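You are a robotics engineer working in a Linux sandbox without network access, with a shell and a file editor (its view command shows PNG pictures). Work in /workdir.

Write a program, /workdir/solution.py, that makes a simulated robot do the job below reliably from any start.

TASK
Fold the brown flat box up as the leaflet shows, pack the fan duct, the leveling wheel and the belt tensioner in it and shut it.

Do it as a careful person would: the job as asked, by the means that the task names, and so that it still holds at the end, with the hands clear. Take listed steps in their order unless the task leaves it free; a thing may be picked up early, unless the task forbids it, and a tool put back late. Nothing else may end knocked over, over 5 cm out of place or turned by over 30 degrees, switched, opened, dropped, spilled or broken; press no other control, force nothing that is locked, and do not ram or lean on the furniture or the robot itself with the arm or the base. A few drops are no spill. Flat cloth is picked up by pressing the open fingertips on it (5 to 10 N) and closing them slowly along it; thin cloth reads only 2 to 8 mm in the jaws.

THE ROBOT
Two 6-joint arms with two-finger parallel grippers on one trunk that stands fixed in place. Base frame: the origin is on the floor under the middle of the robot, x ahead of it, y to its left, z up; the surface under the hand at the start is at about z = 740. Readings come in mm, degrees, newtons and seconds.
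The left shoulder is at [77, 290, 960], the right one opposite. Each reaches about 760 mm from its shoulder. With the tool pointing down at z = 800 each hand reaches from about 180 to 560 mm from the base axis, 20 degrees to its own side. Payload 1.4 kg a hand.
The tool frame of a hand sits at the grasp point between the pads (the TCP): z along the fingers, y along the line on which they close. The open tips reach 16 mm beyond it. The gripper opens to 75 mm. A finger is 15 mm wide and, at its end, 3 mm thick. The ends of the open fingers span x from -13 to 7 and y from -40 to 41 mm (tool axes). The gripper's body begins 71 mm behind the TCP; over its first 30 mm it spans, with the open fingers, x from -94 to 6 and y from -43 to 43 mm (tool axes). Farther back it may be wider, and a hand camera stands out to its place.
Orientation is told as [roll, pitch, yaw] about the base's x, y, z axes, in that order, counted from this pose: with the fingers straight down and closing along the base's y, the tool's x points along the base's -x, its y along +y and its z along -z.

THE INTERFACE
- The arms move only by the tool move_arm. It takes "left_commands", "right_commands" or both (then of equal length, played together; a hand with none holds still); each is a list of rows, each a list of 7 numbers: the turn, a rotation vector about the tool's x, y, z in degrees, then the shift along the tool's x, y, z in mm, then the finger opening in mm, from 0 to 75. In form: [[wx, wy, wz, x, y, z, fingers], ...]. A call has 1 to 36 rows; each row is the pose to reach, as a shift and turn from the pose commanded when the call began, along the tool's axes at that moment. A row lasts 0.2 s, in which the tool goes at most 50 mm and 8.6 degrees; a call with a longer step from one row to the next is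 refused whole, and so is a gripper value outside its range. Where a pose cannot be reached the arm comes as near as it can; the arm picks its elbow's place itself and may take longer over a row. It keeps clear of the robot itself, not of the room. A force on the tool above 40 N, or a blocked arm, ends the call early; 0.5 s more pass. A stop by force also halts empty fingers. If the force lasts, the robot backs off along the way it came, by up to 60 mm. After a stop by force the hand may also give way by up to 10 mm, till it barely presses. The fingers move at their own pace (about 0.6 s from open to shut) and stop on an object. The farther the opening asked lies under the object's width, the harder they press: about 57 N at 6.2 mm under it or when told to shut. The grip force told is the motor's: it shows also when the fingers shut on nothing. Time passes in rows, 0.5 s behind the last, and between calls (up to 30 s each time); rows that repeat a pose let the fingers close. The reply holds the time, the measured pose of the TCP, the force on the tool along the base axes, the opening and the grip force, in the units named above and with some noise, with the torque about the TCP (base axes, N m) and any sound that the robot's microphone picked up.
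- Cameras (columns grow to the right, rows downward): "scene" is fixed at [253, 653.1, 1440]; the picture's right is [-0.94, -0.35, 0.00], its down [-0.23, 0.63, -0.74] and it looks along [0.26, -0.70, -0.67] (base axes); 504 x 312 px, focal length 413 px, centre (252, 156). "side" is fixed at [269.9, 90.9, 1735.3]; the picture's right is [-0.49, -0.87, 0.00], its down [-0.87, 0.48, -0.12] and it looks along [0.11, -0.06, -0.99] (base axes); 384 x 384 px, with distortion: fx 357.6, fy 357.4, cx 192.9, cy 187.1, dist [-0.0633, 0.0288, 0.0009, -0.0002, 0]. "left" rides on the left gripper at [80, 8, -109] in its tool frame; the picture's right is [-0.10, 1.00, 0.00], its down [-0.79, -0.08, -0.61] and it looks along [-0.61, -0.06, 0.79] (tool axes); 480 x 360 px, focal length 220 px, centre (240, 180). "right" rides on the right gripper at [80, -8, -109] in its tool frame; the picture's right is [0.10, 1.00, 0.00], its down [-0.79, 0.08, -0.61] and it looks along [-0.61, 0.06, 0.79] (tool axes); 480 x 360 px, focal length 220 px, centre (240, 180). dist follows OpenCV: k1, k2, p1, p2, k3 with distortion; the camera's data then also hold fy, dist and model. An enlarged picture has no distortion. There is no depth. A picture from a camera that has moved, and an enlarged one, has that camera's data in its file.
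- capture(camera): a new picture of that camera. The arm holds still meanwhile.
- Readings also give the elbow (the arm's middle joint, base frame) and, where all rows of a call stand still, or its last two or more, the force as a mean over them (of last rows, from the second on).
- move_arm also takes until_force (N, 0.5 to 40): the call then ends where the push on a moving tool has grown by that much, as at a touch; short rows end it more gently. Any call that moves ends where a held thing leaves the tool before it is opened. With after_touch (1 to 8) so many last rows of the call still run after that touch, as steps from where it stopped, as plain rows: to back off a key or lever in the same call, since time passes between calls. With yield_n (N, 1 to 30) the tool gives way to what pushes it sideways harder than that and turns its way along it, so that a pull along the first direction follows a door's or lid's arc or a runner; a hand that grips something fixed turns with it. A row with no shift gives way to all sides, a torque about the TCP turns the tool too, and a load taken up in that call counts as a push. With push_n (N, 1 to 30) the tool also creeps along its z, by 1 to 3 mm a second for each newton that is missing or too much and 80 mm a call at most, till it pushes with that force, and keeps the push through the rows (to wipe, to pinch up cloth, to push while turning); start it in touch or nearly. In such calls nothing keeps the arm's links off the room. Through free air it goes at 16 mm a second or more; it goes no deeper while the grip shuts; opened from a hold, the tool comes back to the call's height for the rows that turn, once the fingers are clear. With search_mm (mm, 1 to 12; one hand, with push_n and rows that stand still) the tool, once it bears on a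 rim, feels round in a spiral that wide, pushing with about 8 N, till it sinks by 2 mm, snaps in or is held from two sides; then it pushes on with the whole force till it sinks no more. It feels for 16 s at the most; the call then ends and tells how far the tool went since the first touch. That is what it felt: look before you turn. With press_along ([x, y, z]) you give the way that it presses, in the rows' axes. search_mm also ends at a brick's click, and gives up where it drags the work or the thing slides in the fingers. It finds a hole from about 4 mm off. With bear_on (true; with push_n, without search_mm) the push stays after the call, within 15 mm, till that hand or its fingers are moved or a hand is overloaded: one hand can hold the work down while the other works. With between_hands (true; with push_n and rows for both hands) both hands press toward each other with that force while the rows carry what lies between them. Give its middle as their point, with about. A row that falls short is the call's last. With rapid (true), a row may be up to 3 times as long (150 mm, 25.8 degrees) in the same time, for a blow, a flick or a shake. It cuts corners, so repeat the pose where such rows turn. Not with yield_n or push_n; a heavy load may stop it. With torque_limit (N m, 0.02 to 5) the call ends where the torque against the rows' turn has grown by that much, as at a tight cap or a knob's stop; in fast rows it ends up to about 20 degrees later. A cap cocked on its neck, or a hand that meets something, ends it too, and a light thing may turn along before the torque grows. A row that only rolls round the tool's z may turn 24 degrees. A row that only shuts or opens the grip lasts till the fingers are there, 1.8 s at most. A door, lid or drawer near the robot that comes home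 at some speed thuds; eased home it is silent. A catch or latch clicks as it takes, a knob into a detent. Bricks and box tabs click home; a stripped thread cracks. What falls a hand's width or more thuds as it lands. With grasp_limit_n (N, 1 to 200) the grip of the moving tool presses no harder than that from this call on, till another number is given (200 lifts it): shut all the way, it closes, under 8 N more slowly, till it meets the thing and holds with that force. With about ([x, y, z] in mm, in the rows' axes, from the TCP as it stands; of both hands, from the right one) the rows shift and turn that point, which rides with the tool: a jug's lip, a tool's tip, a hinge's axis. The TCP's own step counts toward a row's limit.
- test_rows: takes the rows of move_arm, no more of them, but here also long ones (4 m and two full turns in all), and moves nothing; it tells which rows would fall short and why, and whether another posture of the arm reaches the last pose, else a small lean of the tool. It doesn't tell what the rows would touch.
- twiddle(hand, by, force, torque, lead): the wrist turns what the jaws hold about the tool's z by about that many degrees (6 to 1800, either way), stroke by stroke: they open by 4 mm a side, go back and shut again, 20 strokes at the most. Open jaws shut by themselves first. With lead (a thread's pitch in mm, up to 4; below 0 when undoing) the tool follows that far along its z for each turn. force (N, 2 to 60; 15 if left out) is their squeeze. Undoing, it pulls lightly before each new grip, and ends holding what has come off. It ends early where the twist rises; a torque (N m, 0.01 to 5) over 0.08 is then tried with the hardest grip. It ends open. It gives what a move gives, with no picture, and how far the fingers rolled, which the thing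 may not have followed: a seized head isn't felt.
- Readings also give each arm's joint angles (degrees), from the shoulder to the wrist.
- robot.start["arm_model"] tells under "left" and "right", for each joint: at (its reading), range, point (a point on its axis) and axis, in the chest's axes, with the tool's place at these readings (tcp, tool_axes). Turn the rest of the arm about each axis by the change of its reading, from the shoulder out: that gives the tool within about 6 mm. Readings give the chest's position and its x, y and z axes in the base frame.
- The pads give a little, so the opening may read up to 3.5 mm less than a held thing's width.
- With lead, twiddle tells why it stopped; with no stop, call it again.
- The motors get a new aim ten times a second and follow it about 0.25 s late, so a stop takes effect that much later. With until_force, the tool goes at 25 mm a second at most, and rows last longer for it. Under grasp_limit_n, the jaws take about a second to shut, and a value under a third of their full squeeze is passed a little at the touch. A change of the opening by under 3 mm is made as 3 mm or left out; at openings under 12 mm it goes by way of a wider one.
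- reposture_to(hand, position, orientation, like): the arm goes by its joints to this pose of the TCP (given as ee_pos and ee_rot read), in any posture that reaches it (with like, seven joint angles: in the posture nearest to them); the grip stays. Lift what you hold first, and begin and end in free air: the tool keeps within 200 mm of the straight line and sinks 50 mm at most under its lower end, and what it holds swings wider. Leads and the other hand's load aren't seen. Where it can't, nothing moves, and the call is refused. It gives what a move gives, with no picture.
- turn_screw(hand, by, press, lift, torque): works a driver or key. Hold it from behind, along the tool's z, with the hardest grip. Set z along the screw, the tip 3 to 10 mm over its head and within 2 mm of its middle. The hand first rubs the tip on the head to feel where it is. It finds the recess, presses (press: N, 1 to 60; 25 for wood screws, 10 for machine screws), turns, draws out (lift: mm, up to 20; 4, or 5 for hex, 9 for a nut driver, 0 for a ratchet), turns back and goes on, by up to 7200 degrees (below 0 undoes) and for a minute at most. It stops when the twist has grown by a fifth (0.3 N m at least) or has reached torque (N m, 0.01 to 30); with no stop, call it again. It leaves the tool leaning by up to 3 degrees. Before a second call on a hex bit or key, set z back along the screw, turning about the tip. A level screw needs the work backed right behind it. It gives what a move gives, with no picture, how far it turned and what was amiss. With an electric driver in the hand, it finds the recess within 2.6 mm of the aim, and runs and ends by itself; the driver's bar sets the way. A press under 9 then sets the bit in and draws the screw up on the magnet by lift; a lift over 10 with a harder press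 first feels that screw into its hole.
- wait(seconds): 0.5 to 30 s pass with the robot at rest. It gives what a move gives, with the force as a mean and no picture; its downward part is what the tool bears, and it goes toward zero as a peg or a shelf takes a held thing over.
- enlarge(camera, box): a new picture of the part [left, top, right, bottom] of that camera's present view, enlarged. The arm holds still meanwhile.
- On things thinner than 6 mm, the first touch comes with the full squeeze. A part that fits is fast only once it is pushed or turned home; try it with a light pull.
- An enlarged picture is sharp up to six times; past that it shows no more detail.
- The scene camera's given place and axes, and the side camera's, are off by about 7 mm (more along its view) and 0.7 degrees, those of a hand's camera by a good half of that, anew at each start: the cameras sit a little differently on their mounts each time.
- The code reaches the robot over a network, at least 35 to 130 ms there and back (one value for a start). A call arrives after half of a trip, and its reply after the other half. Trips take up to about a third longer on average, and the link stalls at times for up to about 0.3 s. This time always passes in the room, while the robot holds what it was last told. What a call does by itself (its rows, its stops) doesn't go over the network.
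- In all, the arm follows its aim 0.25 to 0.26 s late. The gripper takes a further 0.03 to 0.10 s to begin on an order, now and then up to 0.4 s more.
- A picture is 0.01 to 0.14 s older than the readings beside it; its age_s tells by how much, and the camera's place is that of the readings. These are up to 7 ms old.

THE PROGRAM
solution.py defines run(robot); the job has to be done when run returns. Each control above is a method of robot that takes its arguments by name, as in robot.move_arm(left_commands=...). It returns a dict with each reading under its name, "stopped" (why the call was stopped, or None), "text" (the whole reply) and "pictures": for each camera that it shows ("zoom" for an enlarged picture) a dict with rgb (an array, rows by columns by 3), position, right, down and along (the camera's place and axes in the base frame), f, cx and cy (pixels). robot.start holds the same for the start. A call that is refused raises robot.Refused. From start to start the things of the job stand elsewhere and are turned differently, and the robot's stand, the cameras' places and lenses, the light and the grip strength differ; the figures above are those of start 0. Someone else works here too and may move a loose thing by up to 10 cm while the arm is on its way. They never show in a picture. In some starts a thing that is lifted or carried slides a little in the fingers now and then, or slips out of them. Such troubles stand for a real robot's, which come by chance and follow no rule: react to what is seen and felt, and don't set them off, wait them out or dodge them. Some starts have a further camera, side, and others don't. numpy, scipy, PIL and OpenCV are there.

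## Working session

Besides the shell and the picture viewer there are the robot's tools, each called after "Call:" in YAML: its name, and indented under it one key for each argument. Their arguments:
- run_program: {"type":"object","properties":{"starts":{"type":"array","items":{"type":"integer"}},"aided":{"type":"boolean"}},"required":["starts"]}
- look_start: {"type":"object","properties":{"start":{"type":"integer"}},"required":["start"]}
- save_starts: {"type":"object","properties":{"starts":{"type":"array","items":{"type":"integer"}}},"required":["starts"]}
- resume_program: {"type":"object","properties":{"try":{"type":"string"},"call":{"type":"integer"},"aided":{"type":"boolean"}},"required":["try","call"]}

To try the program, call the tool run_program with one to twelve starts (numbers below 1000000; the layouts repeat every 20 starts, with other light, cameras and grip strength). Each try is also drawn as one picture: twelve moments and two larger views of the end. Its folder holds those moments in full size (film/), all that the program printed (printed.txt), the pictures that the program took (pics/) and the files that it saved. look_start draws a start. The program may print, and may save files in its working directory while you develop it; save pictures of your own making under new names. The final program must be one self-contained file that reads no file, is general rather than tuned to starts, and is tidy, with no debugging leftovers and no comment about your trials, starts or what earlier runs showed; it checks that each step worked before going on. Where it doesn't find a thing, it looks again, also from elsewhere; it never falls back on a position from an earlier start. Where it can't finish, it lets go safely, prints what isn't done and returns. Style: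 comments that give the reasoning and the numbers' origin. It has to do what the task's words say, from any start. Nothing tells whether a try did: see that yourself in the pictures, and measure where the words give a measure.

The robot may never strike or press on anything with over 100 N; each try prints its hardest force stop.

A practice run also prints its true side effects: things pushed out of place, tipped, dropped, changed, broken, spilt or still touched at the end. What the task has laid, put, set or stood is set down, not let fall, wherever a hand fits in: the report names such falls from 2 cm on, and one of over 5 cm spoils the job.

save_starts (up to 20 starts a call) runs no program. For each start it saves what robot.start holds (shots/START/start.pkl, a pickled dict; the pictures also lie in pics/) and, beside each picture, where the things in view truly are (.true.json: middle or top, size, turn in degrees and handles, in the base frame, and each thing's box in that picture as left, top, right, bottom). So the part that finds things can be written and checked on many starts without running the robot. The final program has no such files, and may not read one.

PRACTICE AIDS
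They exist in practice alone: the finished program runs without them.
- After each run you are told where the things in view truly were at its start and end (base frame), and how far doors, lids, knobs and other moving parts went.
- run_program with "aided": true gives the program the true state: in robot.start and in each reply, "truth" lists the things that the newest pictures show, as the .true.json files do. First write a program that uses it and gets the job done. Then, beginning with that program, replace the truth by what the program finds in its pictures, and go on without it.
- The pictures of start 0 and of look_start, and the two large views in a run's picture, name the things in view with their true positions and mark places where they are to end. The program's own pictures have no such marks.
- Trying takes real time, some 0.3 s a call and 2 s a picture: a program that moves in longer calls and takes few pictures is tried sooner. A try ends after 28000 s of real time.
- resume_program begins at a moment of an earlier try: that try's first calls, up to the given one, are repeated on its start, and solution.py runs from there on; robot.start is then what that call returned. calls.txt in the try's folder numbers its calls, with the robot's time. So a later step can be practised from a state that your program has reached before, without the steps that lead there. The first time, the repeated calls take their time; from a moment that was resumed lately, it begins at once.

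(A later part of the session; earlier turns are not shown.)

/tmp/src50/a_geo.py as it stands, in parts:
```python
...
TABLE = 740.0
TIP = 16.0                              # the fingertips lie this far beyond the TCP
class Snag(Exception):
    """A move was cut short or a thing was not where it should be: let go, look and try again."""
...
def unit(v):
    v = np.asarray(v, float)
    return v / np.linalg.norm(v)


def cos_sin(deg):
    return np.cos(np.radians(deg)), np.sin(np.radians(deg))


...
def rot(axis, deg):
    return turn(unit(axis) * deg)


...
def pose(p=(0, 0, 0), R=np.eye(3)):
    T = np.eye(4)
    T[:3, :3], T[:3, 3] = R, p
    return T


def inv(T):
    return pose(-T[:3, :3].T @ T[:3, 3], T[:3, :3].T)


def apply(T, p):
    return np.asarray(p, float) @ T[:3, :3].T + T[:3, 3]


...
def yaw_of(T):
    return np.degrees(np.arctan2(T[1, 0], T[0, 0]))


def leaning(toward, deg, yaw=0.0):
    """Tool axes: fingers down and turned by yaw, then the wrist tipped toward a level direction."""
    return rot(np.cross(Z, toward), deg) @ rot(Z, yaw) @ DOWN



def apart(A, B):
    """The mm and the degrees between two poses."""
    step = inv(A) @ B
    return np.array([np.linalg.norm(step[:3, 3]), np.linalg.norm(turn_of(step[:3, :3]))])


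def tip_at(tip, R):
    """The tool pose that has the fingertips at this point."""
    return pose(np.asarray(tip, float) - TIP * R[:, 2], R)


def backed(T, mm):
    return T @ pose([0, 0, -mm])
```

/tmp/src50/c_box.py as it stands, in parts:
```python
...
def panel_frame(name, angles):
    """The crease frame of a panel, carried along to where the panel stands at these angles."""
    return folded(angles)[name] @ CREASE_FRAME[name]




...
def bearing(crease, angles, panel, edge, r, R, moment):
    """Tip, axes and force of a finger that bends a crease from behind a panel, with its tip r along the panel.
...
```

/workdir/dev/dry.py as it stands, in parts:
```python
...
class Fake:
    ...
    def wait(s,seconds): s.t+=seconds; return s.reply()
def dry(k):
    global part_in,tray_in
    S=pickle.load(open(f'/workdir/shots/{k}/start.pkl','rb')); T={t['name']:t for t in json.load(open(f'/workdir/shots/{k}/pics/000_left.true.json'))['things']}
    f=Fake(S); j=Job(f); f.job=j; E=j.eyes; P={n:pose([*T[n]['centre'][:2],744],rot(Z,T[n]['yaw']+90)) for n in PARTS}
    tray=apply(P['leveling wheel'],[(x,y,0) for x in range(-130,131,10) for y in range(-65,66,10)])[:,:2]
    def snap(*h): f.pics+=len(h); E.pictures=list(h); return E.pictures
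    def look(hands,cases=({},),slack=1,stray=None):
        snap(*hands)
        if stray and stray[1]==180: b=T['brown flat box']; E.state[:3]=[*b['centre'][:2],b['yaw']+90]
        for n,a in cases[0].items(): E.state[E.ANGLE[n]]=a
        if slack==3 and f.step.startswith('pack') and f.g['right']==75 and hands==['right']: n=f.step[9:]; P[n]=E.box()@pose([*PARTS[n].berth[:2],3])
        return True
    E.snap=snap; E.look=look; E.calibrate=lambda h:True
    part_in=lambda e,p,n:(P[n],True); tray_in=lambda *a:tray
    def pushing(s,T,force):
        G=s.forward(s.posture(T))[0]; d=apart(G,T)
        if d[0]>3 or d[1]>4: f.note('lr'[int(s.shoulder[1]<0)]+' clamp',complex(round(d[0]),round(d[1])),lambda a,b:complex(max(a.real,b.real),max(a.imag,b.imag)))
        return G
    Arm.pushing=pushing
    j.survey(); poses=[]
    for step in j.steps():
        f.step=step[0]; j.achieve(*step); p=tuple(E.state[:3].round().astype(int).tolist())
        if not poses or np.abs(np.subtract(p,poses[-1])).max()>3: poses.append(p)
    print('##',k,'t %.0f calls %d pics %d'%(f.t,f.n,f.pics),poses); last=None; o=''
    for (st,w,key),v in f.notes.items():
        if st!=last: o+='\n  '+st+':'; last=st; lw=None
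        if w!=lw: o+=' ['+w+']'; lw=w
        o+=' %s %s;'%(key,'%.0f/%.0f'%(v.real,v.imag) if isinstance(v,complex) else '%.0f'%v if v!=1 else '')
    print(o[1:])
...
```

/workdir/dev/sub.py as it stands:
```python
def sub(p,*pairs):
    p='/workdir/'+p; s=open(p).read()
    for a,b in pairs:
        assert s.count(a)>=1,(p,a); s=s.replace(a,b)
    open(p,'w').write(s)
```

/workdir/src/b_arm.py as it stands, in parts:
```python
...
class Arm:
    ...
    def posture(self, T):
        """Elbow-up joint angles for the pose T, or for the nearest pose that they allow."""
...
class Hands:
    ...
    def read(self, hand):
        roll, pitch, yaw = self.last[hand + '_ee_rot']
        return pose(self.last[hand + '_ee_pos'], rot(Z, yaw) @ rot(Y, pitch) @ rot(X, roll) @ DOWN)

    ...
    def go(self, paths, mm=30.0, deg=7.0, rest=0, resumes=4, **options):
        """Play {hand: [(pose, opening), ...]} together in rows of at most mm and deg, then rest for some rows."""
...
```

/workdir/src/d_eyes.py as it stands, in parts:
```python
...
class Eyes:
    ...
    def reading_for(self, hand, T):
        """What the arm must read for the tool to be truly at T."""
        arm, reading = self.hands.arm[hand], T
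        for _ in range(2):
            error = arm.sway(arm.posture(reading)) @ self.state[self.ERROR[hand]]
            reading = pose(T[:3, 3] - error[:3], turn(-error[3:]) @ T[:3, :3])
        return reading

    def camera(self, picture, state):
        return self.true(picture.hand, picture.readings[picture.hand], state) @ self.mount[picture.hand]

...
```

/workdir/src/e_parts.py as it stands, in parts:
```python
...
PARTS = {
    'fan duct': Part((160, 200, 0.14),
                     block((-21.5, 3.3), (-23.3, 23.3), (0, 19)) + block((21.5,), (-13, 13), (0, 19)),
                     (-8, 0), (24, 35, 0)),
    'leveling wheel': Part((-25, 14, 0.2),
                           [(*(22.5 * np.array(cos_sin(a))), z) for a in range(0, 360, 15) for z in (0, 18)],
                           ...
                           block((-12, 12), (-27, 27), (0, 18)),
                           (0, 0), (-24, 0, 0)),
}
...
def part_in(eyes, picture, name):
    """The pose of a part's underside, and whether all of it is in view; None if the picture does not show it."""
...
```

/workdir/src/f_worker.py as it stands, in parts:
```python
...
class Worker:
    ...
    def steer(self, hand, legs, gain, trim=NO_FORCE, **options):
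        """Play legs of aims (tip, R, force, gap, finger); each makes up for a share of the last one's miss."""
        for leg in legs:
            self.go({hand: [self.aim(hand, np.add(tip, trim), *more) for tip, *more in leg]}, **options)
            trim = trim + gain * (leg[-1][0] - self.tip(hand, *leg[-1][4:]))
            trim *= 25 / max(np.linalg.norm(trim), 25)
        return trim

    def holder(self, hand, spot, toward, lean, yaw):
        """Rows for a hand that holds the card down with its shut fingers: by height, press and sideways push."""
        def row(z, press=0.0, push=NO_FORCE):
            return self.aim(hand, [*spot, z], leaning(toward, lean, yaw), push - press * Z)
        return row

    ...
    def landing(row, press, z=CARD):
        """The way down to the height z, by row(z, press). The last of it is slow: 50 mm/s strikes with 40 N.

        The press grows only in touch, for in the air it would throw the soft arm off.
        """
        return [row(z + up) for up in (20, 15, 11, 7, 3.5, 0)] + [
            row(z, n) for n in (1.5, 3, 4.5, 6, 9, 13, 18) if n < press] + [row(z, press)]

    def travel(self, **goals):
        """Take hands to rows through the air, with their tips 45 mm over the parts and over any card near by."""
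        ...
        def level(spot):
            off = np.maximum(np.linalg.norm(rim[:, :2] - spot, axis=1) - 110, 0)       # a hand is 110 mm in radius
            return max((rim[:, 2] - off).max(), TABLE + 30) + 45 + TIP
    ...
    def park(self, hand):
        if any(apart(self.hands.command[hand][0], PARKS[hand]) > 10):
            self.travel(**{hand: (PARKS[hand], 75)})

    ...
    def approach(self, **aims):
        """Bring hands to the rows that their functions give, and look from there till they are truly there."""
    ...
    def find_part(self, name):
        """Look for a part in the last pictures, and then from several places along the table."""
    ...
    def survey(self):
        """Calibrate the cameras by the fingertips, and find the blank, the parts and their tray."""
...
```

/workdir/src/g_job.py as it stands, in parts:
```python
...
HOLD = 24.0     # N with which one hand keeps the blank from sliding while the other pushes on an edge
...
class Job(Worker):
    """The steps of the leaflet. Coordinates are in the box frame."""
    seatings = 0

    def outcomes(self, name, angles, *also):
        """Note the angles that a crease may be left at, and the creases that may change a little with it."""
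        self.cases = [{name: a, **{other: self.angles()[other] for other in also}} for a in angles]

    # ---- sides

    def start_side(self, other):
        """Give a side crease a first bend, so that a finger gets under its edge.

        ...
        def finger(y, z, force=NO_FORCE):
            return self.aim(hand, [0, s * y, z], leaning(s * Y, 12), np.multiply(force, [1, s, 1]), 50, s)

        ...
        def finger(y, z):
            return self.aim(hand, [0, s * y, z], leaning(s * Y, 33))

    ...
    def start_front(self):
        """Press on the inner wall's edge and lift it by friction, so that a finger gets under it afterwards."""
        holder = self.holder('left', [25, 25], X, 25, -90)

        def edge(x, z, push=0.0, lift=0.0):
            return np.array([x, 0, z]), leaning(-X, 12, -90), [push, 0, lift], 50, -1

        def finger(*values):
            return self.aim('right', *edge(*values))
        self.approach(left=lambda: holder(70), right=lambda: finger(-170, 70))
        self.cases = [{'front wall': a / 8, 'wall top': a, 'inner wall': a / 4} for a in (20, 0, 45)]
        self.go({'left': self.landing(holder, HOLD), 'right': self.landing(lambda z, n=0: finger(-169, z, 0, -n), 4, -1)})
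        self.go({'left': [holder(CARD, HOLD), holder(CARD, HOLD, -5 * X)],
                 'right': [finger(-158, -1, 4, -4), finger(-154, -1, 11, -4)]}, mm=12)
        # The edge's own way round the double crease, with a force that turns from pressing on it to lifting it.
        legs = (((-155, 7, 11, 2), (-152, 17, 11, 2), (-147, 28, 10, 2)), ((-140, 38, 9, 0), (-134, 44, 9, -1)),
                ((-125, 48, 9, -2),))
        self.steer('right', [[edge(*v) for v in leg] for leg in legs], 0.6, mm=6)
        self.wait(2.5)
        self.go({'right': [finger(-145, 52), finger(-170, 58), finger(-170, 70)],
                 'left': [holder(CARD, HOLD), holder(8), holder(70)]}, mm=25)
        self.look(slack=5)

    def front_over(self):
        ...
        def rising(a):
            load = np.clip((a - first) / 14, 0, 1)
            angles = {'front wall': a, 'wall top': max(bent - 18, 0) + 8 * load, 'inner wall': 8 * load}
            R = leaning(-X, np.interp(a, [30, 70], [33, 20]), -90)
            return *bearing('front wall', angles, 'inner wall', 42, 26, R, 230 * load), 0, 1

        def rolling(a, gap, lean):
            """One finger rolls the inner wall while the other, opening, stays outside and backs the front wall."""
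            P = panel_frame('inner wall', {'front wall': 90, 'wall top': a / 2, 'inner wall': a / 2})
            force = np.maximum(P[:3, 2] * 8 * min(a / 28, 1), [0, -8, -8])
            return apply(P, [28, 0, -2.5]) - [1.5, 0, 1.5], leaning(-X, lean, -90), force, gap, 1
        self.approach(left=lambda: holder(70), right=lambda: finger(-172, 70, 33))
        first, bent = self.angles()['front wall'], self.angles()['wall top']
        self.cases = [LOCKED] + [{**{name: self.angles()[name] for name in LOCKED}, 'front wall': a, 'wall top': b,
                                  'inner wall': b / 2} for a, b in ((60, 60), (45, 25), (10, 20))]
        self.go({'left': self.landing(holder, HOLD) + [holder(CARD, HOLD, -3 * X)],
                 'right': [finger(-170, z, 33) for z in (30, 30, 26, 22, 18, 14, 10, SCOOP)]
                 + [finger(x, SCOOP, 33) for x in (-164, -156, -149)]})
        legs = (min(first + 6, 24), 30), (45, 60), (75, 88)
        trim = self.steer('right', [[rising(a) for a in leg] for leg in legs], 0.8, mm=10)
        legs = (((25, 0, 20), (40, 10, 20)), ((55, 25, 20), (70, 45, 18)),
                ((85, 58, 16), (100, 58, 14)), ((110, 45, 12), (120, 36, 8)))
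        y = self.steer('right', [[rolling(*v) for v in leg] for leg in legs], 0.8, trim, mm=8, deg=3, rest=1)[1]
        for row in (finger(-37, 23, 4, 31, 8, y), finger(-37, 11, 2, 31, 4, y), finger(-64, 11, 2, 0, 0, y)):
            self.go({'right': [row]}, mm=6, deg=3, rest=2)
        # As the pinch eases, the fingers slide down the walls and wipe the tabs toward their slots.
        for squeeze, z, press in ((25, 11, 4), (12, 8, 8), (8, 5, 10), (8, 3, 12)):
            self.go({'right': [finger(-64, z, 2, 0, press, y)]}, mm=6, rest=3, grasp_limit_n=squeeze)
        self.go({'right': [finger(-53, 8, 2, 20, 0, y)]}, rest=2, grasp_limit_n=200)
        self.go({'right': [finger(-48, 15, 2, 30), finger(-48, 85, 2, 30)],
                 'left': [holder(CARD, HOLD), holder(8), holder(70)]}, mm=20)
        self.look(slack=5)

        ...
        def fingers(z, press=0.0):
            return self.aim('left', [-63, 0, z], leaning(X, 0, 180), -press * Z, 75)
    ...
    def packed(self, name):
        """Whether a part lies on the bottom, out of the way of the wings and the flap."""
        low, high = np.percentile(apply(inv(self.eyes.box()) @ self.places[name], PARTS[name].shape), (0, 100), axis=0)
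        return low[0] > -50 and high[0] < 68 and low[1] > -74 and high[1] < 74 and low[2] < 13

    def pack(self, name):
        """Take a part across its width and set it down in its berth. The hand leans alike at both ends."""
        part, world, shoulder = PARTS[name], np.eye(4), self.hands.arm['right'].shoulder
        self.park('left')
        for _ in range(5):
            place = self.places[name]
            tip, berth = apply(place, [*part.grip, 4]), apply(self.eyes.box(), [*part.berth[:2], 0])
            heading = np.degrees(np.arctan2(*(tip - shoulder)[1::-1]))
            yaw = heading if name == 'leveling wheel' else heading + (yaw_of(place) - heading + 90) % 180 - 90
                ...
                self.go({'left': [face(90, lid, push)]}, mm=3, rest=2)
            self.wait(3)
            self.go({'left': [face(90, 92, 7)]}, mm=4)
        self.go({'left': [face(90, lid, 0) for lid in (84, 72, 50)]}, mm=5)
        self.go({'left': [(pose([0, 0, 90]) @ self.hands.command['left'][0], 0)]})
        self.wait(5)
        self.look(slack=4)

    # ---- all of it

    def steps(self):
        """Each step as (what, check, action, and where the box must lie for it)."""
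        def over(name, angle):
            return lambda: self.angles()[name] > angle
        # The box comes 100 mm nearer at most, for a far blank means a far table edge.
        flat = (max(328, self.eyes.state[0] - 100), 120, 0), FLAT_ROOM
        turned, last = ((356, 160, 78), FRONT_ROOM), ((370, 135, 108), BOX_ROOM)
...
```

```bash
cd /workdir; python3 - <<'E'
exec(open('dev/sub.py').read())
sub('src/g_job.py',
('''        legs = (((-155, 7, 11, 2), (-152, 17, 11, 2), (-147, 28, 10, 2)), ((-140, 38, 9, 0), (-134, 44, 9, -1)),
                ((-125, 48, 9, -2),))
        self.steer('right', [[edge(*v) for v in leg] for leg in legs], 0.6, mm=6)
''','''        legs = ((-155, 7, 11, 2), (-152, 17, 11, 2), (-147, 28, 10, 2)), ((-140, 38, 9, 0), (-134, 44, 9, -1))
        trim = self.steer('right', [[edge(*v) for v in leg] for leg in legs], 0.6, mm=6)
        for _ in range(5):      # the crease gives way all at once, so the rest goes by small steps
            if self.tip('right', -1)[0] < -130:
                trim = self.steer('right', [[edge(-126, 45, 8, -2)]], 0.4, trim, mm=6)
'''),
('''            return *bearing('front wall', angles, 'inner wall', 42, 26, R, 230 * load), 0, 1
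''','''            return *bearing('front wall', angles, 'inner wall', 42, reach, R, 230 * load), 0, 1
'''),
('''        def rolling(a, gap, lean):''','''        def rolling(a, gap, lean, shift=NO_FORCE):'''),
('''apply(P, [28, 0, -2.5]) - [1.5, 0, 1.5], leaning''','''apply(P, [28, 0, -2.5]) - [1.5, 0, 1.5] + shift, leaning'''),
('''        first, bent = self.angles()['front wall'], self.angles()['wall top']
''','''        first, bent = self.angles()['front wall'], self.angles()['wall top'] + self.angles()['inner wall']
        # The more the double crease is bent, the nearer to it the push must be for the front wall to rise.
        reach = np.interp(bent, [22, 45], [26, 8])
'''),
('''        self.go({'left': self.landing(holder, HOLD) + [holder(CARD, HOLD, -3 * X)],
                 'right': [finger(-170, z, 33) for z in (30, 30, 26, 22, 18, 14, 10, SCOOP)]
                 + [finger(x, SCOOP, 33) for x in (-164, -156, -149)]})
        legs = (min(first + 6, 24), 30), (45, 60), (75, 88)
        trim = self.steer('right', [[rising(a) for a in leg] for leg in legs], 0.8, mm=10)
        legs = (((25, 0, 20), (40, 10, 20)), ((55, 25, 20), (70, 45, 18)),
                ((85, 58, 16), (100, 58, 14)), ((110, 45, 12), (120, 36, 8)))
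        y = self.steer('right', [[rolling(*v) for v in leg] for leg in legs], 0.8, trim, mm=8, deg=3, rest=1)[1]
        for row in (finger(-37, 23, 4, 31, 8, y), finger(-37, 11, 2, 31, 4, y), finger(-64, 11, 2, 0, 0, y)):
            self.go({'right': [row]}, mm=6, deg=3, rest=2)
        # As the pinch eases, the fingers slide down the walls and wipe the tabs toward their slots.
        for squeeze, z, press in ((25, 11, 4), (12, 8, 8), (8, 5, 10), (8, 3, 12)):
            self.go({'right': [finger(-64, z, 2, 0, press, y)]}, mm=6, rest=3, grasp_limit_n=squeeze)
''','''        hold = self.landing(holder, HOLD) + [holder(CARD, HOLD, -3 * X)]
        if first > 30 and bent > 75:        # it has sprung open again: the outer finger sets the front wall up
            self.go({'left': hold, 'right': [finger(-71, 95, 30, 40), finger(-71, 53, 30, 40)]}, mm=20)
            trim, legs = NO_FORCE, (((80, 40, 30),), ((110, 36, 14), (120, 36, 8)))
        else:
            self.go({'left': hold, 'right': [finger(-170, z, 33) for z in (30, 30, 26, 22, 18, 14, 10, SCOOP)]
                     + [finger(x, SCOOP, 33) for x in np.linspace(-164, -120 - 1.1 * reach, 3)]})
            legs = (min(first + 6, 24), 30), (45, 60), (75, 88)
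            trim = self.steer('right', [[rising(a) for a in leg] for leg in legs], 0.8, mm=10)
            legs = (((25, 0, 20), (40, 10, 20)), ((55, 25, 20), (70, 45, 18)),
                    ((85, 58, 16), (100, 58, 14)), ((110, 45, 12), (120, 36, 8)))
            legs = [leg for leg in ([v for v in leg if v[0] > min(bent, 90)] for leg in legs) if leg]
        y = self.steer('right', [[rolling(*v) for v in leg] for leg in legs], 0.8, trim, mm=8, deg=3, rest=1)[1]
        for row in (finger(-37, 23, 4, 31, 8, y), finger(-37, 13, 2, 31, 2, y)):
            self.go({'right': [row]}, mm=6, deg=3, rest=2)
        # As the pinch eases, the fingers slide down the walls and wipe the tabs into their slots.
        for top in (14, 22, 22):
            if self.hands.clicks < 2:
                self.go({'right': [finger(-56, top, 2, 16, 0, y)]}, mm=6, deg=3, rest=1, grasp_limit_n=200)
                self.go({'right': [finger(-64, top, 2, 0, 0, y)]}, rest=2)
                for squeeze, z, press in ((25, top, 4), (12, top - 4, 8), (8, 5, 10), (8, 3, 12)):
                    self.go({'right': [finger(-64, z, 2, 0, press, y)]}, mm=6, rest=3, grasp_limit_n=squeeze)
'''),
('''        def rolling(a, gap, lean, shift=NO_FORCE):''','''        def rolling(a, gap, lean):'''),
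('''[1.5, 0, 1.5] + shift, leaning''','''[1.5, 0, 1.5], leaning'''),
(" and low[2] < 13",""),
)
s=open('src/g_job.py').read()
a=s.index('    def pack(self, name):'); b=s.index('    # ---- all of it')
s=s[:a]+'''    def grasp(self, name):
        """The fingertips' place, the yaw and the lean with which the right hand takes a part across its width.

        The hand leans alike at the berth, so the part stays level. 15 degrees keep it off the lid, and at 38 its
        camera nears the table. Between them it leans just enough to reach with the elbow bent by 40 degrees.
        """
        part, place, arm = PARTS[name], self.places[name], self.hands.arm['right']
        tip = apply(place, [*part.grip, 5])
        heading = np.degrees(np.arctan2(*(tip - arm.shoulder)[1::-1]))
        yaw = heading if name == 'leveling wheel' else heading + (yaw_of(place) - heading + 90) % 180 - 90
        ends = pose(tip, rot(Z, yaw)), self.eyes.box() @ pose([*part.berth[:2], 35], rot(Z, part.berth[2]))
        for lean in range(15, 39):
            if all(arm.posture(self.eyes.reading_for('right', T @ tip_at(NO_FORCE, leaning(-X, lean))))[2] > 40 for T in ends):
                break
        return tip, yaw, lean

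    def hover(self, name):
        """Bring the right hand before a part, till it shows whole and where it was last seen."""
        for _ in range(5):
            tip, yaw, lean = self.grasp(name)
            self.travel(right=self.at('right', backed(tip_at(tip, rot(Z, yaw) @ leaning(-X, lean)), 70), 75, box=np.eye(4)))
            last, found = self.places[name], part_in(self.eyes, self.eyes.snap('right')[0], name)
            if not found:
                self.find_part(name)
                continue
            self.places[name], whole = found
            turned = 0 if name == 'leveling wheel' else abs((yaw_of(inv(last) @ found[0]) + 90) % 180 - 90)
            if whole and apart(last, found[0])[0] < 15 and turned < 10:
                return
        raise Snag(f'the {name} does not show clearly')

    def pack(self, name):
        """Take a part and set it down in its berth."""
        def source(up, gap, back=0.0):
            return self.at('right', backed(tip_at(tip + up * Z, rot(Z, yaw) @ leaning(-X, lean)), back), gap, box=np.eye(4))

        def target(up, gap, shift=NO_FORCE):
            spot = offset + shift + [*part.berth[:2], CARD + 5 + up]
            return self.aim('right', spot, rot(Z, part.berth[2]) @ leaning(-X, lean), gap=gap)
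        part = PARTS[name]
        self.park('left')
        self.hover(name)
        if self.packed(name):
            return
        tip, yaw, lean = self.grasp(name)
        offset = rot(Z, yaw_of(self.places[name]) - yaw + part.berth[2]) @ [*part.grip, 0]
        # A part travels low, and rises over the 46 mm wall only 130 mm before its berth.
        way = apply(inv(self.eyes.box()), tip) * [1, 1, 0] - [*part.berth[:2], 0]
        far = np.linalg.norm(way) > 170
        self.go({'right': [source(0, 75, back) for back in (30, 20, 13, 8, 4, 0)]}, mm=20, rest=1)
        self.go({'right': [source(0, 0)]}, rest=3, grasp_limit_n=30)
        self.go({'right': [source(28 if far else 56, 0)]}, mm=15)
        try:
            if self.hands.gap('right') > 12:
                self.go({'right': [target(56, 0, 130 * unit(way) if far else way), target(56, 0)]}, mm=25, rest=1)
            if self.hands.gap('right') < 12:
                raise Snag(f'the {name} is not in the fingers')
            self.look()
            self.go({'right': [target(up, 0) for up in (56, 18, 12, 8, 5, 2, 0)]}, mm=12, rest=1)
        except Snag:
            if self.hands.gap('right') > 12:        # set it down where it is
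                T = self.hands.read('right')
                self.go({'right': [(pose([*T[:2, 3], TABLE + TIP + 6], T[:3, :3]), 0)]}, mm=10, until_force=8)
            raise
        gap = self.hands.gap('right') + 12
        self.go({'right': [target(0, gap)] * 2 + [target(30, gap), target(85, 75)]}, mm=20, grasp_limit_n=200)
        self.look(slack=6)
        self.find_part(name)

    # ---- shutting

    def lid_shut(self):
        angles = self.angles()
        return angles['back wall'] > 78 and angles['back wall'] + angles['lid'] > 172

    def shut(self):
        """The left hand brings the lid down, and the right fingers, standing on the front wall, guide its flap in."""
        def heel(x, z, lean, press=0.0):
            """The right fingertips, by the corner on which they stand."""
            R = leaning(-X, lean, 180)
            return self.aim('right', [x, 0, z] + 5 * R[:, 0], R, -press * Z, 55)

        def corner(wall, lid, back=0.0, up=0.0, push=0.0):
            """The left fingers behind the lid's free end. They keep 50 mm aside, clear of the right hand's camera."""
            end = apply(panel_frame('lid', {'back wall': wall, 'lid': lid}), [123, -50, 0])
            return self.aim('left', end + [7 + back, 0, up - 22], leaning(X, 8, -90), -push * X)

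        def face(wall, lid, push, lean=52, off=2):
            """The left fingertips on the lid's outer face, 100 mm from its crease."""
            P = panel_frame('lid', {'back wall': wall, 'lid': lid})
            R = leaning([*cos_sin(-30), 0], lean, np.interp(lean, [15, 42], [-90, -130]))
            return self.aim('left', apply(P, [100, -50, -off]), R, push * P[:3, 2])
        self.park('left')
        x = self.foothold - 4
        self.approach(right=lambda: heel(x, 85, 36))
        for attempt in range(3):
            self.go({'right': self.landing(lambda z, n=0: heel(x, z, 36, n), 16, 46)[2 * bool(attempt):]}, rest=1)
            self.look(['right'], slack=2)
            miss = self.foothold - self.tip('right')[0]
            if abs(miss) < 2.2 or attempt == 2:
                break
            x += np.clip(0.8 * miss, -6, 6)
        wall, lid = self.angles()['back wall'], self.angles()['lid']
        if wall + lid < 100:
            self.approach(left=lambda: corner(wall, lid, 18, 60))
            way = [corner(wall + (75 - wall) * s, lid + max(12 - lid, 0) * s, push=2) for s in np.linspace(0.2, 1, 5)]
            way = [corner(wall, lid, 18), corner(wall, lid), *way, face(85, max(lid, 20), 2, 15), face(90, max(lid, 30), 2, 27)]
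        else:       # it has been down before
            self.approach(left=lambda: face(wall, lid, 0, 42, 50))
            way = [face(wall, lid, 0, 42)]
        self.cases = [{'back wall': a, 'lid': b, 'lid flap': c}
                      for a, b, c in ((88, 94, 86), (82, 72, 65), (80, 52, 62), (62, 35, 62), (48, 15, 62))]
        self.go({'left': way + [face(90, max(lid, 45), 2, 42), face(90, 64, 2)]}, mm=16)
        # The flap's edge now lies on the right fingers. As they stand up, they push it over the inside of the box.
        self.go({'right': [heel(x, 46, lean, 16) for lean in (31, 24, 17, 8, 0)]}, deg=3, rest=1)
        for push in (7, 11, 16, 20):
            self.go({'left': [face(90, 74, push - 3), face(90, 80, push)]}, mm=4, rest=2)
            # The left tip is 95 mm high while the edge sticks on the fingers, and 76 mm if it stands on the wall.
            height = self.tip('left')[2]
            if height < 69:
                break
            self.go({'right': [heel(x, 46, lean, 16) for lean in (6, -3, 0)]}, deg=3)
        if height < 69:
            self.go({'left': [face(90, 82, 4)]}, mm=6)
        else:
            self.foothold += 2 * (height < 85)
            self.go({'left': [face(90, 64, 0), face(85, 45, 0, 42, 25)]}, mm=8)
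        self.go({'right': [heel(x, 46, 8, 8), heel(x, 47, 12), heel(x - 10, 53, 18), heel(x - 45, 85, 30)]}, mm=10)
        if height < 69:
            for lid, push in ((88, 7), (92, 12)):
                self.go({'left': [face(90, lid, push)]}, mm=3, rest=2)
            self.wait(3)
            self.go({'left': [face(90, 92, 6)] + [face(90, lid, 0) for lid in (86, 76, 60)]}, mm=5)
        self.go({'left': [(pose([0, 0, 70]) @ self.hands.command['left'][0], 0)]})
        self.wait(5)
        self.look(slack=4)

'''+s[b:]
open('src/g_job.py','w').write(s)
sub('src/g_job.py',("    seatings = 0\n","    seatings = 0\n    foothold = -59.5        # the fingers guide the flap in if they stand on the front wall between x = -64 and -55.5\n"))
sub('src/e_parts.py',("(-24, 0, 0)","(-21, 0, 0)"))
sub('dev/dry.py',("if slack==3 and f.step.startswith('pack') and f.g['right']==75 and hands==['right']","if slack==6 and f.step.startswith('pack') and f.g['right']==75"),
("    j.survey(); poses=[]","    j.survey(); poses=[]; g=j.grasp; leans={}\n    def grasp(n):\n        r=g(n); leans[n]=r[2]; return r\n    j.grasp=grasp"),
("f.n,f.pics),poses)","f.n,f.pics),poses[-1],list(leans.values()))"))
E
time python3 dev/dry.py 0 2 11 13 8 18 2>&1 | cut -c1-330
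```

```text
## 0 t 431 calls 152 pics 87 (370, 135, 108) [15, 24, 15]
  fold the right back ear in: [slide:170] l slab 16;
  fold the left front ear in: [ear_in:106] r slab 8; [ear_in:108] r slab 0; [ear_in:110] r slab 0;
  pack the fan duct: [pack:346] r slab 23; [pack:347] r slab 23;
  shut the lid: [shut:420] apart 33;
## 2 t 435 calls 152 pics 87 (370, 135, 108) [15, 24, 33]
  fold the right back ear in: [slide:170] l slab 16;
  fold the left front ear in: [ear_in:106] r slab 8; [ear_in:108] r slab 0; [ear_in:110] r slab 0;
  shut the lid: [shut:420] apart 33;
## 11 t 439 calls 152 pics 87 (370, 171, 108) [22, 31, 23]
  start the left side: [finger:36] r clamp 1/12;
  fold the right back ear in: [slide:170] l slab 16;
  fold the right front ear in: [above:104] r clamp 1/5;
  fold the left front ear in: [ear_in:106] r slab 8; [ear_in:108] r slab 0; [ear_in:110] r slab 0;
  lock the front wall: [front_over:182] r clamp 1/4; [finger:151] r clamp 1/11;
  shut the lid: [shut:413] apart 32; [shut:420] apart 32;
## 13 t 435 calls 152 pics 87 (370, 135, 108) [15, 24, 15]
  fold the right back ear in: [slide:170] l slab 16;
  fold the left front ear in: [ear_in:106] r slab 8; [ear_in:108] r slab 0; [ear_in:110] r slab 0;
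  shut the lid: [shut:420] apart 33;
## 8 t 435 calls 152 pics 87 (370, 135, 108) [15, 24, 24]
  fold the right back ear in: [slide:170] l slab 25;
  fold the left front ear in: [ear_in:106] r slab 8; [ear_in:108] r slab 0; [ear_in:110] r slab 0;
  shut the lid: [shut:420] apart 33;
## 18 t 437 calls 152 pics 87 (370, 144, 108) [15, 26, 19]
  start the left side: [finger:36] r clamp 1/9;
  fold the right back ear in: [slide:170] l slab 16;
  fold the left front ear in: [ear_in:106] r slab 8; [ear_in:108] r slab 0; [ear_in:110] r slab 0;
  lock the front wall: [finger:151] r clamp 1/6;
  shut the lid: [shut:413] apart 33; [shut:420] apart 32;
real	1m12.856s
user	1m12.639s
sys	0m0.224s
```

```bash
cd /workdir && ls && wc -l src/* && cat src/mk.sh && cat src/a_geo.py src/b_arm.py
```

```text
__pycache__
dev
mos.py
pics
runs
shots
solution.py
src
start0
tr.py
v
  106 src/a_geo.py
  183 src/b_arm.py
   89 src/c_box.py
  359 src/d_eyes.py
   77 src/e_parts.py
  270 src/f_worker.py
  459 src/g_job.py
   15 src/h_run.py
    5 src/mk.sh
  126 src/z_dev.py
 1689 total
# usage: mk.sh final | mk.sh RESUME STOP   (RESUME: None or "('try', step)")
cd /workdir/src
if [ "$1" = final ]; then cat [a-h]_*.py > ../solution.py
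else (cat [a-g]_*.py z_dev.py; echo "RESUME = $1; STOP = $2") > ../solution.py; fi
python3 -m py_compile ../solution.py
import re
from collections import namedtuple
from contextlib import suppress
from functools import partial

import cv2
import numpy as np
from scipy.optimize import least_squares
from scipy.spatial import ConvexHull
from scipy.spatial.transform import Rotation

X, Y, Z = np.eye(3)
DOWN = np.diag([-1.0, 1.0, -1.0])       # the tool's axes with the fingers straight down
HANDS = ('left', 'right')
OTHER = {'left': 'right', 'right': 'left'}
SIDE = {'left': 1, 'right': -1}
TABLE = 740.0
TIP = 16.0                              # the fingertips lie this far beyond the TCP


class Snag(Exception):
    """A move was cut short or a thing was not where it should be: let go, look and try again."""


class Trouble(Exception):
    """A step did not work, and trying again did not help."""


# ---------------------------------------------------------------- geometry

def unit(v):
    v = np.asarray(v, float)
    return v / np.linalg.norm(v)


def cos_sin(deg):
    return np.cos(np.radians(deg)), np.sin(np.radians(deg))


def turn(vector):
    """Rotation matrix of a rotation vector in degrees."""
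    return cv2.Rodrigues(np.radians(np.asarray(vector, float)))[0]


def rot(axis, deg):
    return turn(unit(axis) * deg)


def turn_of(R):
    """Rotation vector, in degrees, of a rotation matrix."""
    return np.degrees(Rotation.from_matrix(R).as_rotvec())


def pose(p=(0, 0, 0), R=np.eye(3)):
    T = np.eye(4)
    T[:3, :3], T[:3, 3] = R, p
    return T


def inv(T):
    return pose(-T[:3, :3].T @ T[:3, 3], T[:3, :3].T)


def apply(T, p):
    return np.asarray(p, float) @ T[:3, :3].T + T[:3, 3]


def blend(A, B, s):
    return pose(A[:3, 3] + s * (B[:3, 3] - A[:3, 3]), A[:3, :3] @ turn(s * turn_of(A[:3, :3].T @ B[:3, :3])))


def frame(z, x):
    z = unit(z)
    x = unit(np.asarray(x, float) - z * np.dot(x, z))
    return np.column_stack([x, np.cross(z, x), z])


def on_table(x, y, yaw):
    return pose([x, y, TABLE], rot(Z, yaw))


def yaw_of(T):
    return np.degrees(np.arctan2(T[1, 0], T[0, 0]))


def leaning(toward, deg, yaw=0.0):
    """Tool axes: fingers down and turned by yaw, then the wrist tipped toward a level direction."""
    return rot(np.cross(Z, toward), deg) @ rot(Z, yaw) @ DOWN



def apart(A, B):
    """The mm and the degrees between two poses."""
    step = inv(A) @ B
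    return np.array([np.linalg.norm(step[:3, 3]), np.linalg.norm(turn_of(step[:3, :3]))])


def tip_at(tip, R):
    """The tool pose that has the fingertips at this point."""
    return pose(np.asarray(tip, float) - TIP * R[:, 2], R)


def backed(T, mm):
    return T @ pose([0, 0, -mm])


# ---------------------------------------------------------------- the arms

JOINTS = [0, 1, 3, 4, 5, 6]                         # the third joint never moves
STIFFNESS = np.array([75, 75, 75, 13, 12, 12.0])    # N m/rad: measured torque over lag of each joint


class Arm:
    """Kinematics of one arm, and the command that makes its soft joints give a wanted force."""

    def __init__(self, start, hand):
        model = start['arm_model'][hand]
        self.chest = pose(start['chest position'], np.array(start['chest axes']).T)
        self.zero = self.latest = np.array(model['at'])[JOINTS]
        self.range = np.array(model['range'])[JOINTS] + [2, -2]
        self.range[2, 0] = 24       # an elbow straighter than this is not followed
        self.points = np.array(model['point'])[JOINTS]
        self.axes = np.array([unit(model['axis'][j]) for j in JOINTS])
        self.tool = pose(model['tcp'], frame(model['tool_axes'][2], model['tool_axes'][0]))
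        self.shoulder = apply(self.chest, self.points[0])

    def forward(self, q):
        """Tool pose and Jacobian (mm and rad per rad) at the joint angles q."""
        T, points, axes = self.chest, [], []
        for point, axis, angle in zip(self.points, self.axes, q - self.zero):
            points.append(apply(T, point))
            axes.append(T[:3, :3] @ axis)
            R = turn(axis * angle)
            T = T @ pose(point - R @ point, R)
        T = T @ self.tool
        return T, np.vstack([np.cross(axes, T[:3, 3] - np.array(points)).T, np.array(axes).T])

    def solve(self, T, q, lever=200.0):
        """Joint angles for the pose T, starting from q, and by how many mm they miss it (a radian counts as lever)."""
        weight = np.array([1, 1, 1, lever, lever, lever])
        for _ in range(60):
            now, J = self.forward(q)
            error = np.r_[T[:3, 3] - now[:3, 3], np.radians(turn_of(T[:3, :3] @ now[:3, :3].T))] * weight
            J = J * weight[:, None]
            for _ in range(3):      # a joint that would go past its stop is left out, and the others make up for it
                step = np.degrees(np.linalg.solve(J.T @ J + 25 * np.eye(6), J.T @ error))
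                J[:, np.where(step < 0, q <= self.range[:, 0], q >= self.range[:, 1])] = 0
            if np.abs(step).max() < 0.01:
                break
            q = np.clip(q + step * min(1, 20 / np.abs(step).max()), self.range[:, 0], self.range[:, 1])
        return q, np.linalg.norm(error)

    def nearest(self, T, q):
        """Like solve; but out of reach the tool leans rather than misses its place."""
        q, miss = self.solve(T, q)
        return (self.solve(T, q, 40.0)[0] if miss > 0.3 else q), miss

    def posture(self, T):
        """Elbow-up joint angles for the pose T, or for the nearest pose that they allow."""
        found = [self.nearest(T, self.latest)]
        if found[0][1] > 0.3:
            wrist = apply(T, [-44, 0, -200]) - self.shoulder
            heading = -np.degrees(np.arctan2(wrist[1], wrist[0]))
            found += [self.nearest(T, np.array([heading, 20, 88, 70, 90, roll])) for roll in (70, -70)]
        self.latest = min(found, key=lambda one: round(one[1] / 3))[0]
        return self.latest

    def sway(self, q):
        """Shift (mm) and turn (degrees) of the tool for each of its errors.

        They are: a degree in each joint, a mm along each axis at the arm's foot, and a mm and a degree
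        along each axis at the tool.
        """
        J = self.forward(q)[1]
        return np.c_[np.r_[np.radians(J[:3]), J[3:]], np.eye(6, 3), np.eye(6)]

    def pushing(self, T, force):
        """The pose to command so that the tool rests at T while its tips push with this force."""
        q = self.posture(T)
        torque = self.forward(q)[1].T @ np.r_[force, np.cross(TIP * T[:3, 2], force)] / 1000
        return self.forward(q + np.degrees(torque / STIFFNESS))[0]


class Hands:
    """Moves both hands through absolute poses and keeps the last readings."""

    def __init__(self, robot):
        self.robot, self.last = robot, robot.start
        self.arm = {h: Arm(robot.start, h) for h in HANDS}
        self.command = {h: (self.read(h), self.gap(h)) for h in HANDS}
        self.adrift = set()     # the hands whose commanded pose is not known exactly
        self.clicks = 0

    def read(self, hand):
        roll, pitch, yaw = self.last[hand + '_ee_rot']
        return pose(self.last[hand + '_ee_pos'], rot(Z, yaw) @ rot(Y, pitch) @ rot(X, roll) @ DOWN)

    def joints(self, hand):
        return np.array(self.last[hand + '_joint angles'])[JOINTS]

    def gap(self, hand):
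        return self.last[hand + '_finger_gap']

    def keep(self, reply):
        self.last = reply
        self.clicks += str(reply.get('heard')).count('click')

    def wait(self, seconds):
        self.keep(self.robot.wait(seconds=seconds))

    def go(self, paths, mm=30.0, deg=7.0, rest=0, resumes=4, **options):
        """Play {hand: [(pose, opening), ...]} together in rows of at most mm and deg, then rest for some rows."""
        reachable = {h: self.within_reach(h, r) for h, r in self.in_steps(paths, mm, deg).items()}
        # Near a straight elbow a short way takes a wide swing of the joints; at over 7 degrees a row the arm sways.
        swings = np.max([swing for _, swing in reachable.values()], axis=0)
        rows = self.in_steps({h: r for h, (r, _) in reachable.items()}, 49, 8.4, np.ceil(swings / 7))
        rows = {h: r + r[-1:] * rest for h, r in rows.items()}
        count = max(map(len, rows.values()))
        for first in range(0, count, 36):
            commands = {h + '_commands': [self.row(h, *row) for row in r[first:first + 36]] for h, r in rows.items()}
            self.keep(self.robot.move_arm(**commands, **options))
            short = {key.split()[0]: text for key, text in self.last.items() if 'out of reach' in key}
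            trouble = self.last['stopped'] or ' '.join(short.values())
            named = re.search(r'row (\d+)', trouble)
            last = min(first + (int(named.group(1)) if named else 36), count) - 1
            self.command.update({h: r[last] for h, r in rows.items()})
            if not trouble:
                continue
            ahead = {h: rows[h][last:] if h in rows else [self.command[h]] for h in HANDS}
            if self.last['stopped']:
                # A stop makes the measured poses the commanded ones, for both hands. Card that slides off a
                # finger gives a stop, too; then the move goes on, and the look after it tells what came of it.
                slight, reset = 'left the tool' in trouble, HANDS
            else:
                slight = all(float(miss) < 9 for miss in re.findall(r'([\d.]+) (?:mm|degrees)', trouble))
                reset = () if slight else short
                self.adrift.update(short)
            self.command.update({h: (self.read(h), self.command[h][1]) for h in reset})
            if not (slight and resumes):
                raise Snag(trouble)
            return self.go(ahead, mm, deg, 0, resumes - 1, **options)

    def anchor(self, hand):
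        """Rows are relative, so one that fell short leaves an offset. This takes it out; call it in free air."""
        if hand in self.adrift:
            T = self.command[hand][0]
            with suppress(self.robot.Refused):
                self.keep(self.robot.reposture_to(
                    hand=hand, position=T[:3, 3].tolist(), like=self.last[hand + '_joint angles'],
                    orientation=Rotation.from_matrix(T[:3, :3] @ DOWN).as_euler('xyz', degrees=True).tolist()))
                self.adrift.remove(hand)

    def in_steps(self, paths, mm, deg, least=None):
        """The paths cut into rows of at most mm and deg, equally many for each hand."""
        count = max(map(len, paths.values()))
        paths = {h: [self.command[h]] + p + p[-1:] * (count - len(p)) for h, p in paths.items()}
        rows = {h: [] for h in paths}
        for i, n in enumerate(np.ones(count) if least is None else least):
            n = int(max(1, n, *(np.ceil(max(apart(p[i][0], p[i + 1][0]) / [mm, deg])) for p in paths.values())))
            for h, p in paths.items():
                (A, a), (B, b) = p[i:i + 2]
                rows[h] += [(blend(A, B, k / n), a + (b - a) * k / n) for k in range(1, n + 1)]
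        return rows

    def within_reach(self, hand, rows):
        """The rows, each moved to the nearest pose that the joints allow; and how far each swings the upper arm."""
        arm, out = self.arm[hand], []
        joints = [arm.nearest(self.command[hand][0], self.joints(hand))[0]]
        for T, gap in rows:
            q, miss = arm.nearest(T, joints[-1])
            out.append((arm.forward(q)[0] if miss > 0.3 else T, gap))
            joints.append(q)
        return out, np.abs(np.diff(joints, axis=0))[:, :3].max(1)

    def row(self, hand, T, gap):
        step = inv(self.command[hand][0]) @ T
        return [float(v) for v in (*turn_of(step[:3, :3]), *step[:3, 3], np.clip(gap, 0, 75))]

    def way_to(self, hand, goal, level):
        """A way up, across at level(x, y) and down to the goal. It is even in the joints, so the wrist unwinds."""
        def raised(T):
            return pose([*T[:2, 3], max(T[2, 3], level(T[:2, 3]))], T[:3, :3])
        arm, (start, gap) = self.arm[hand], self.command[hand]
        if all(apart(start, goal[0]) < [45, 25]):
            return [goal]
        first, last = arm.solve(start, self.joints(hand))[0], arm.posture(goal[0])
        across = [(raised(arm.forward(first + s * (last - first))[0]), gap + s * (goal[1] - gap))
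                  for s in np.linspace(0, 1, 7)[1:-1]]
        return [(raised(start), gap)] + across + [goal]
```

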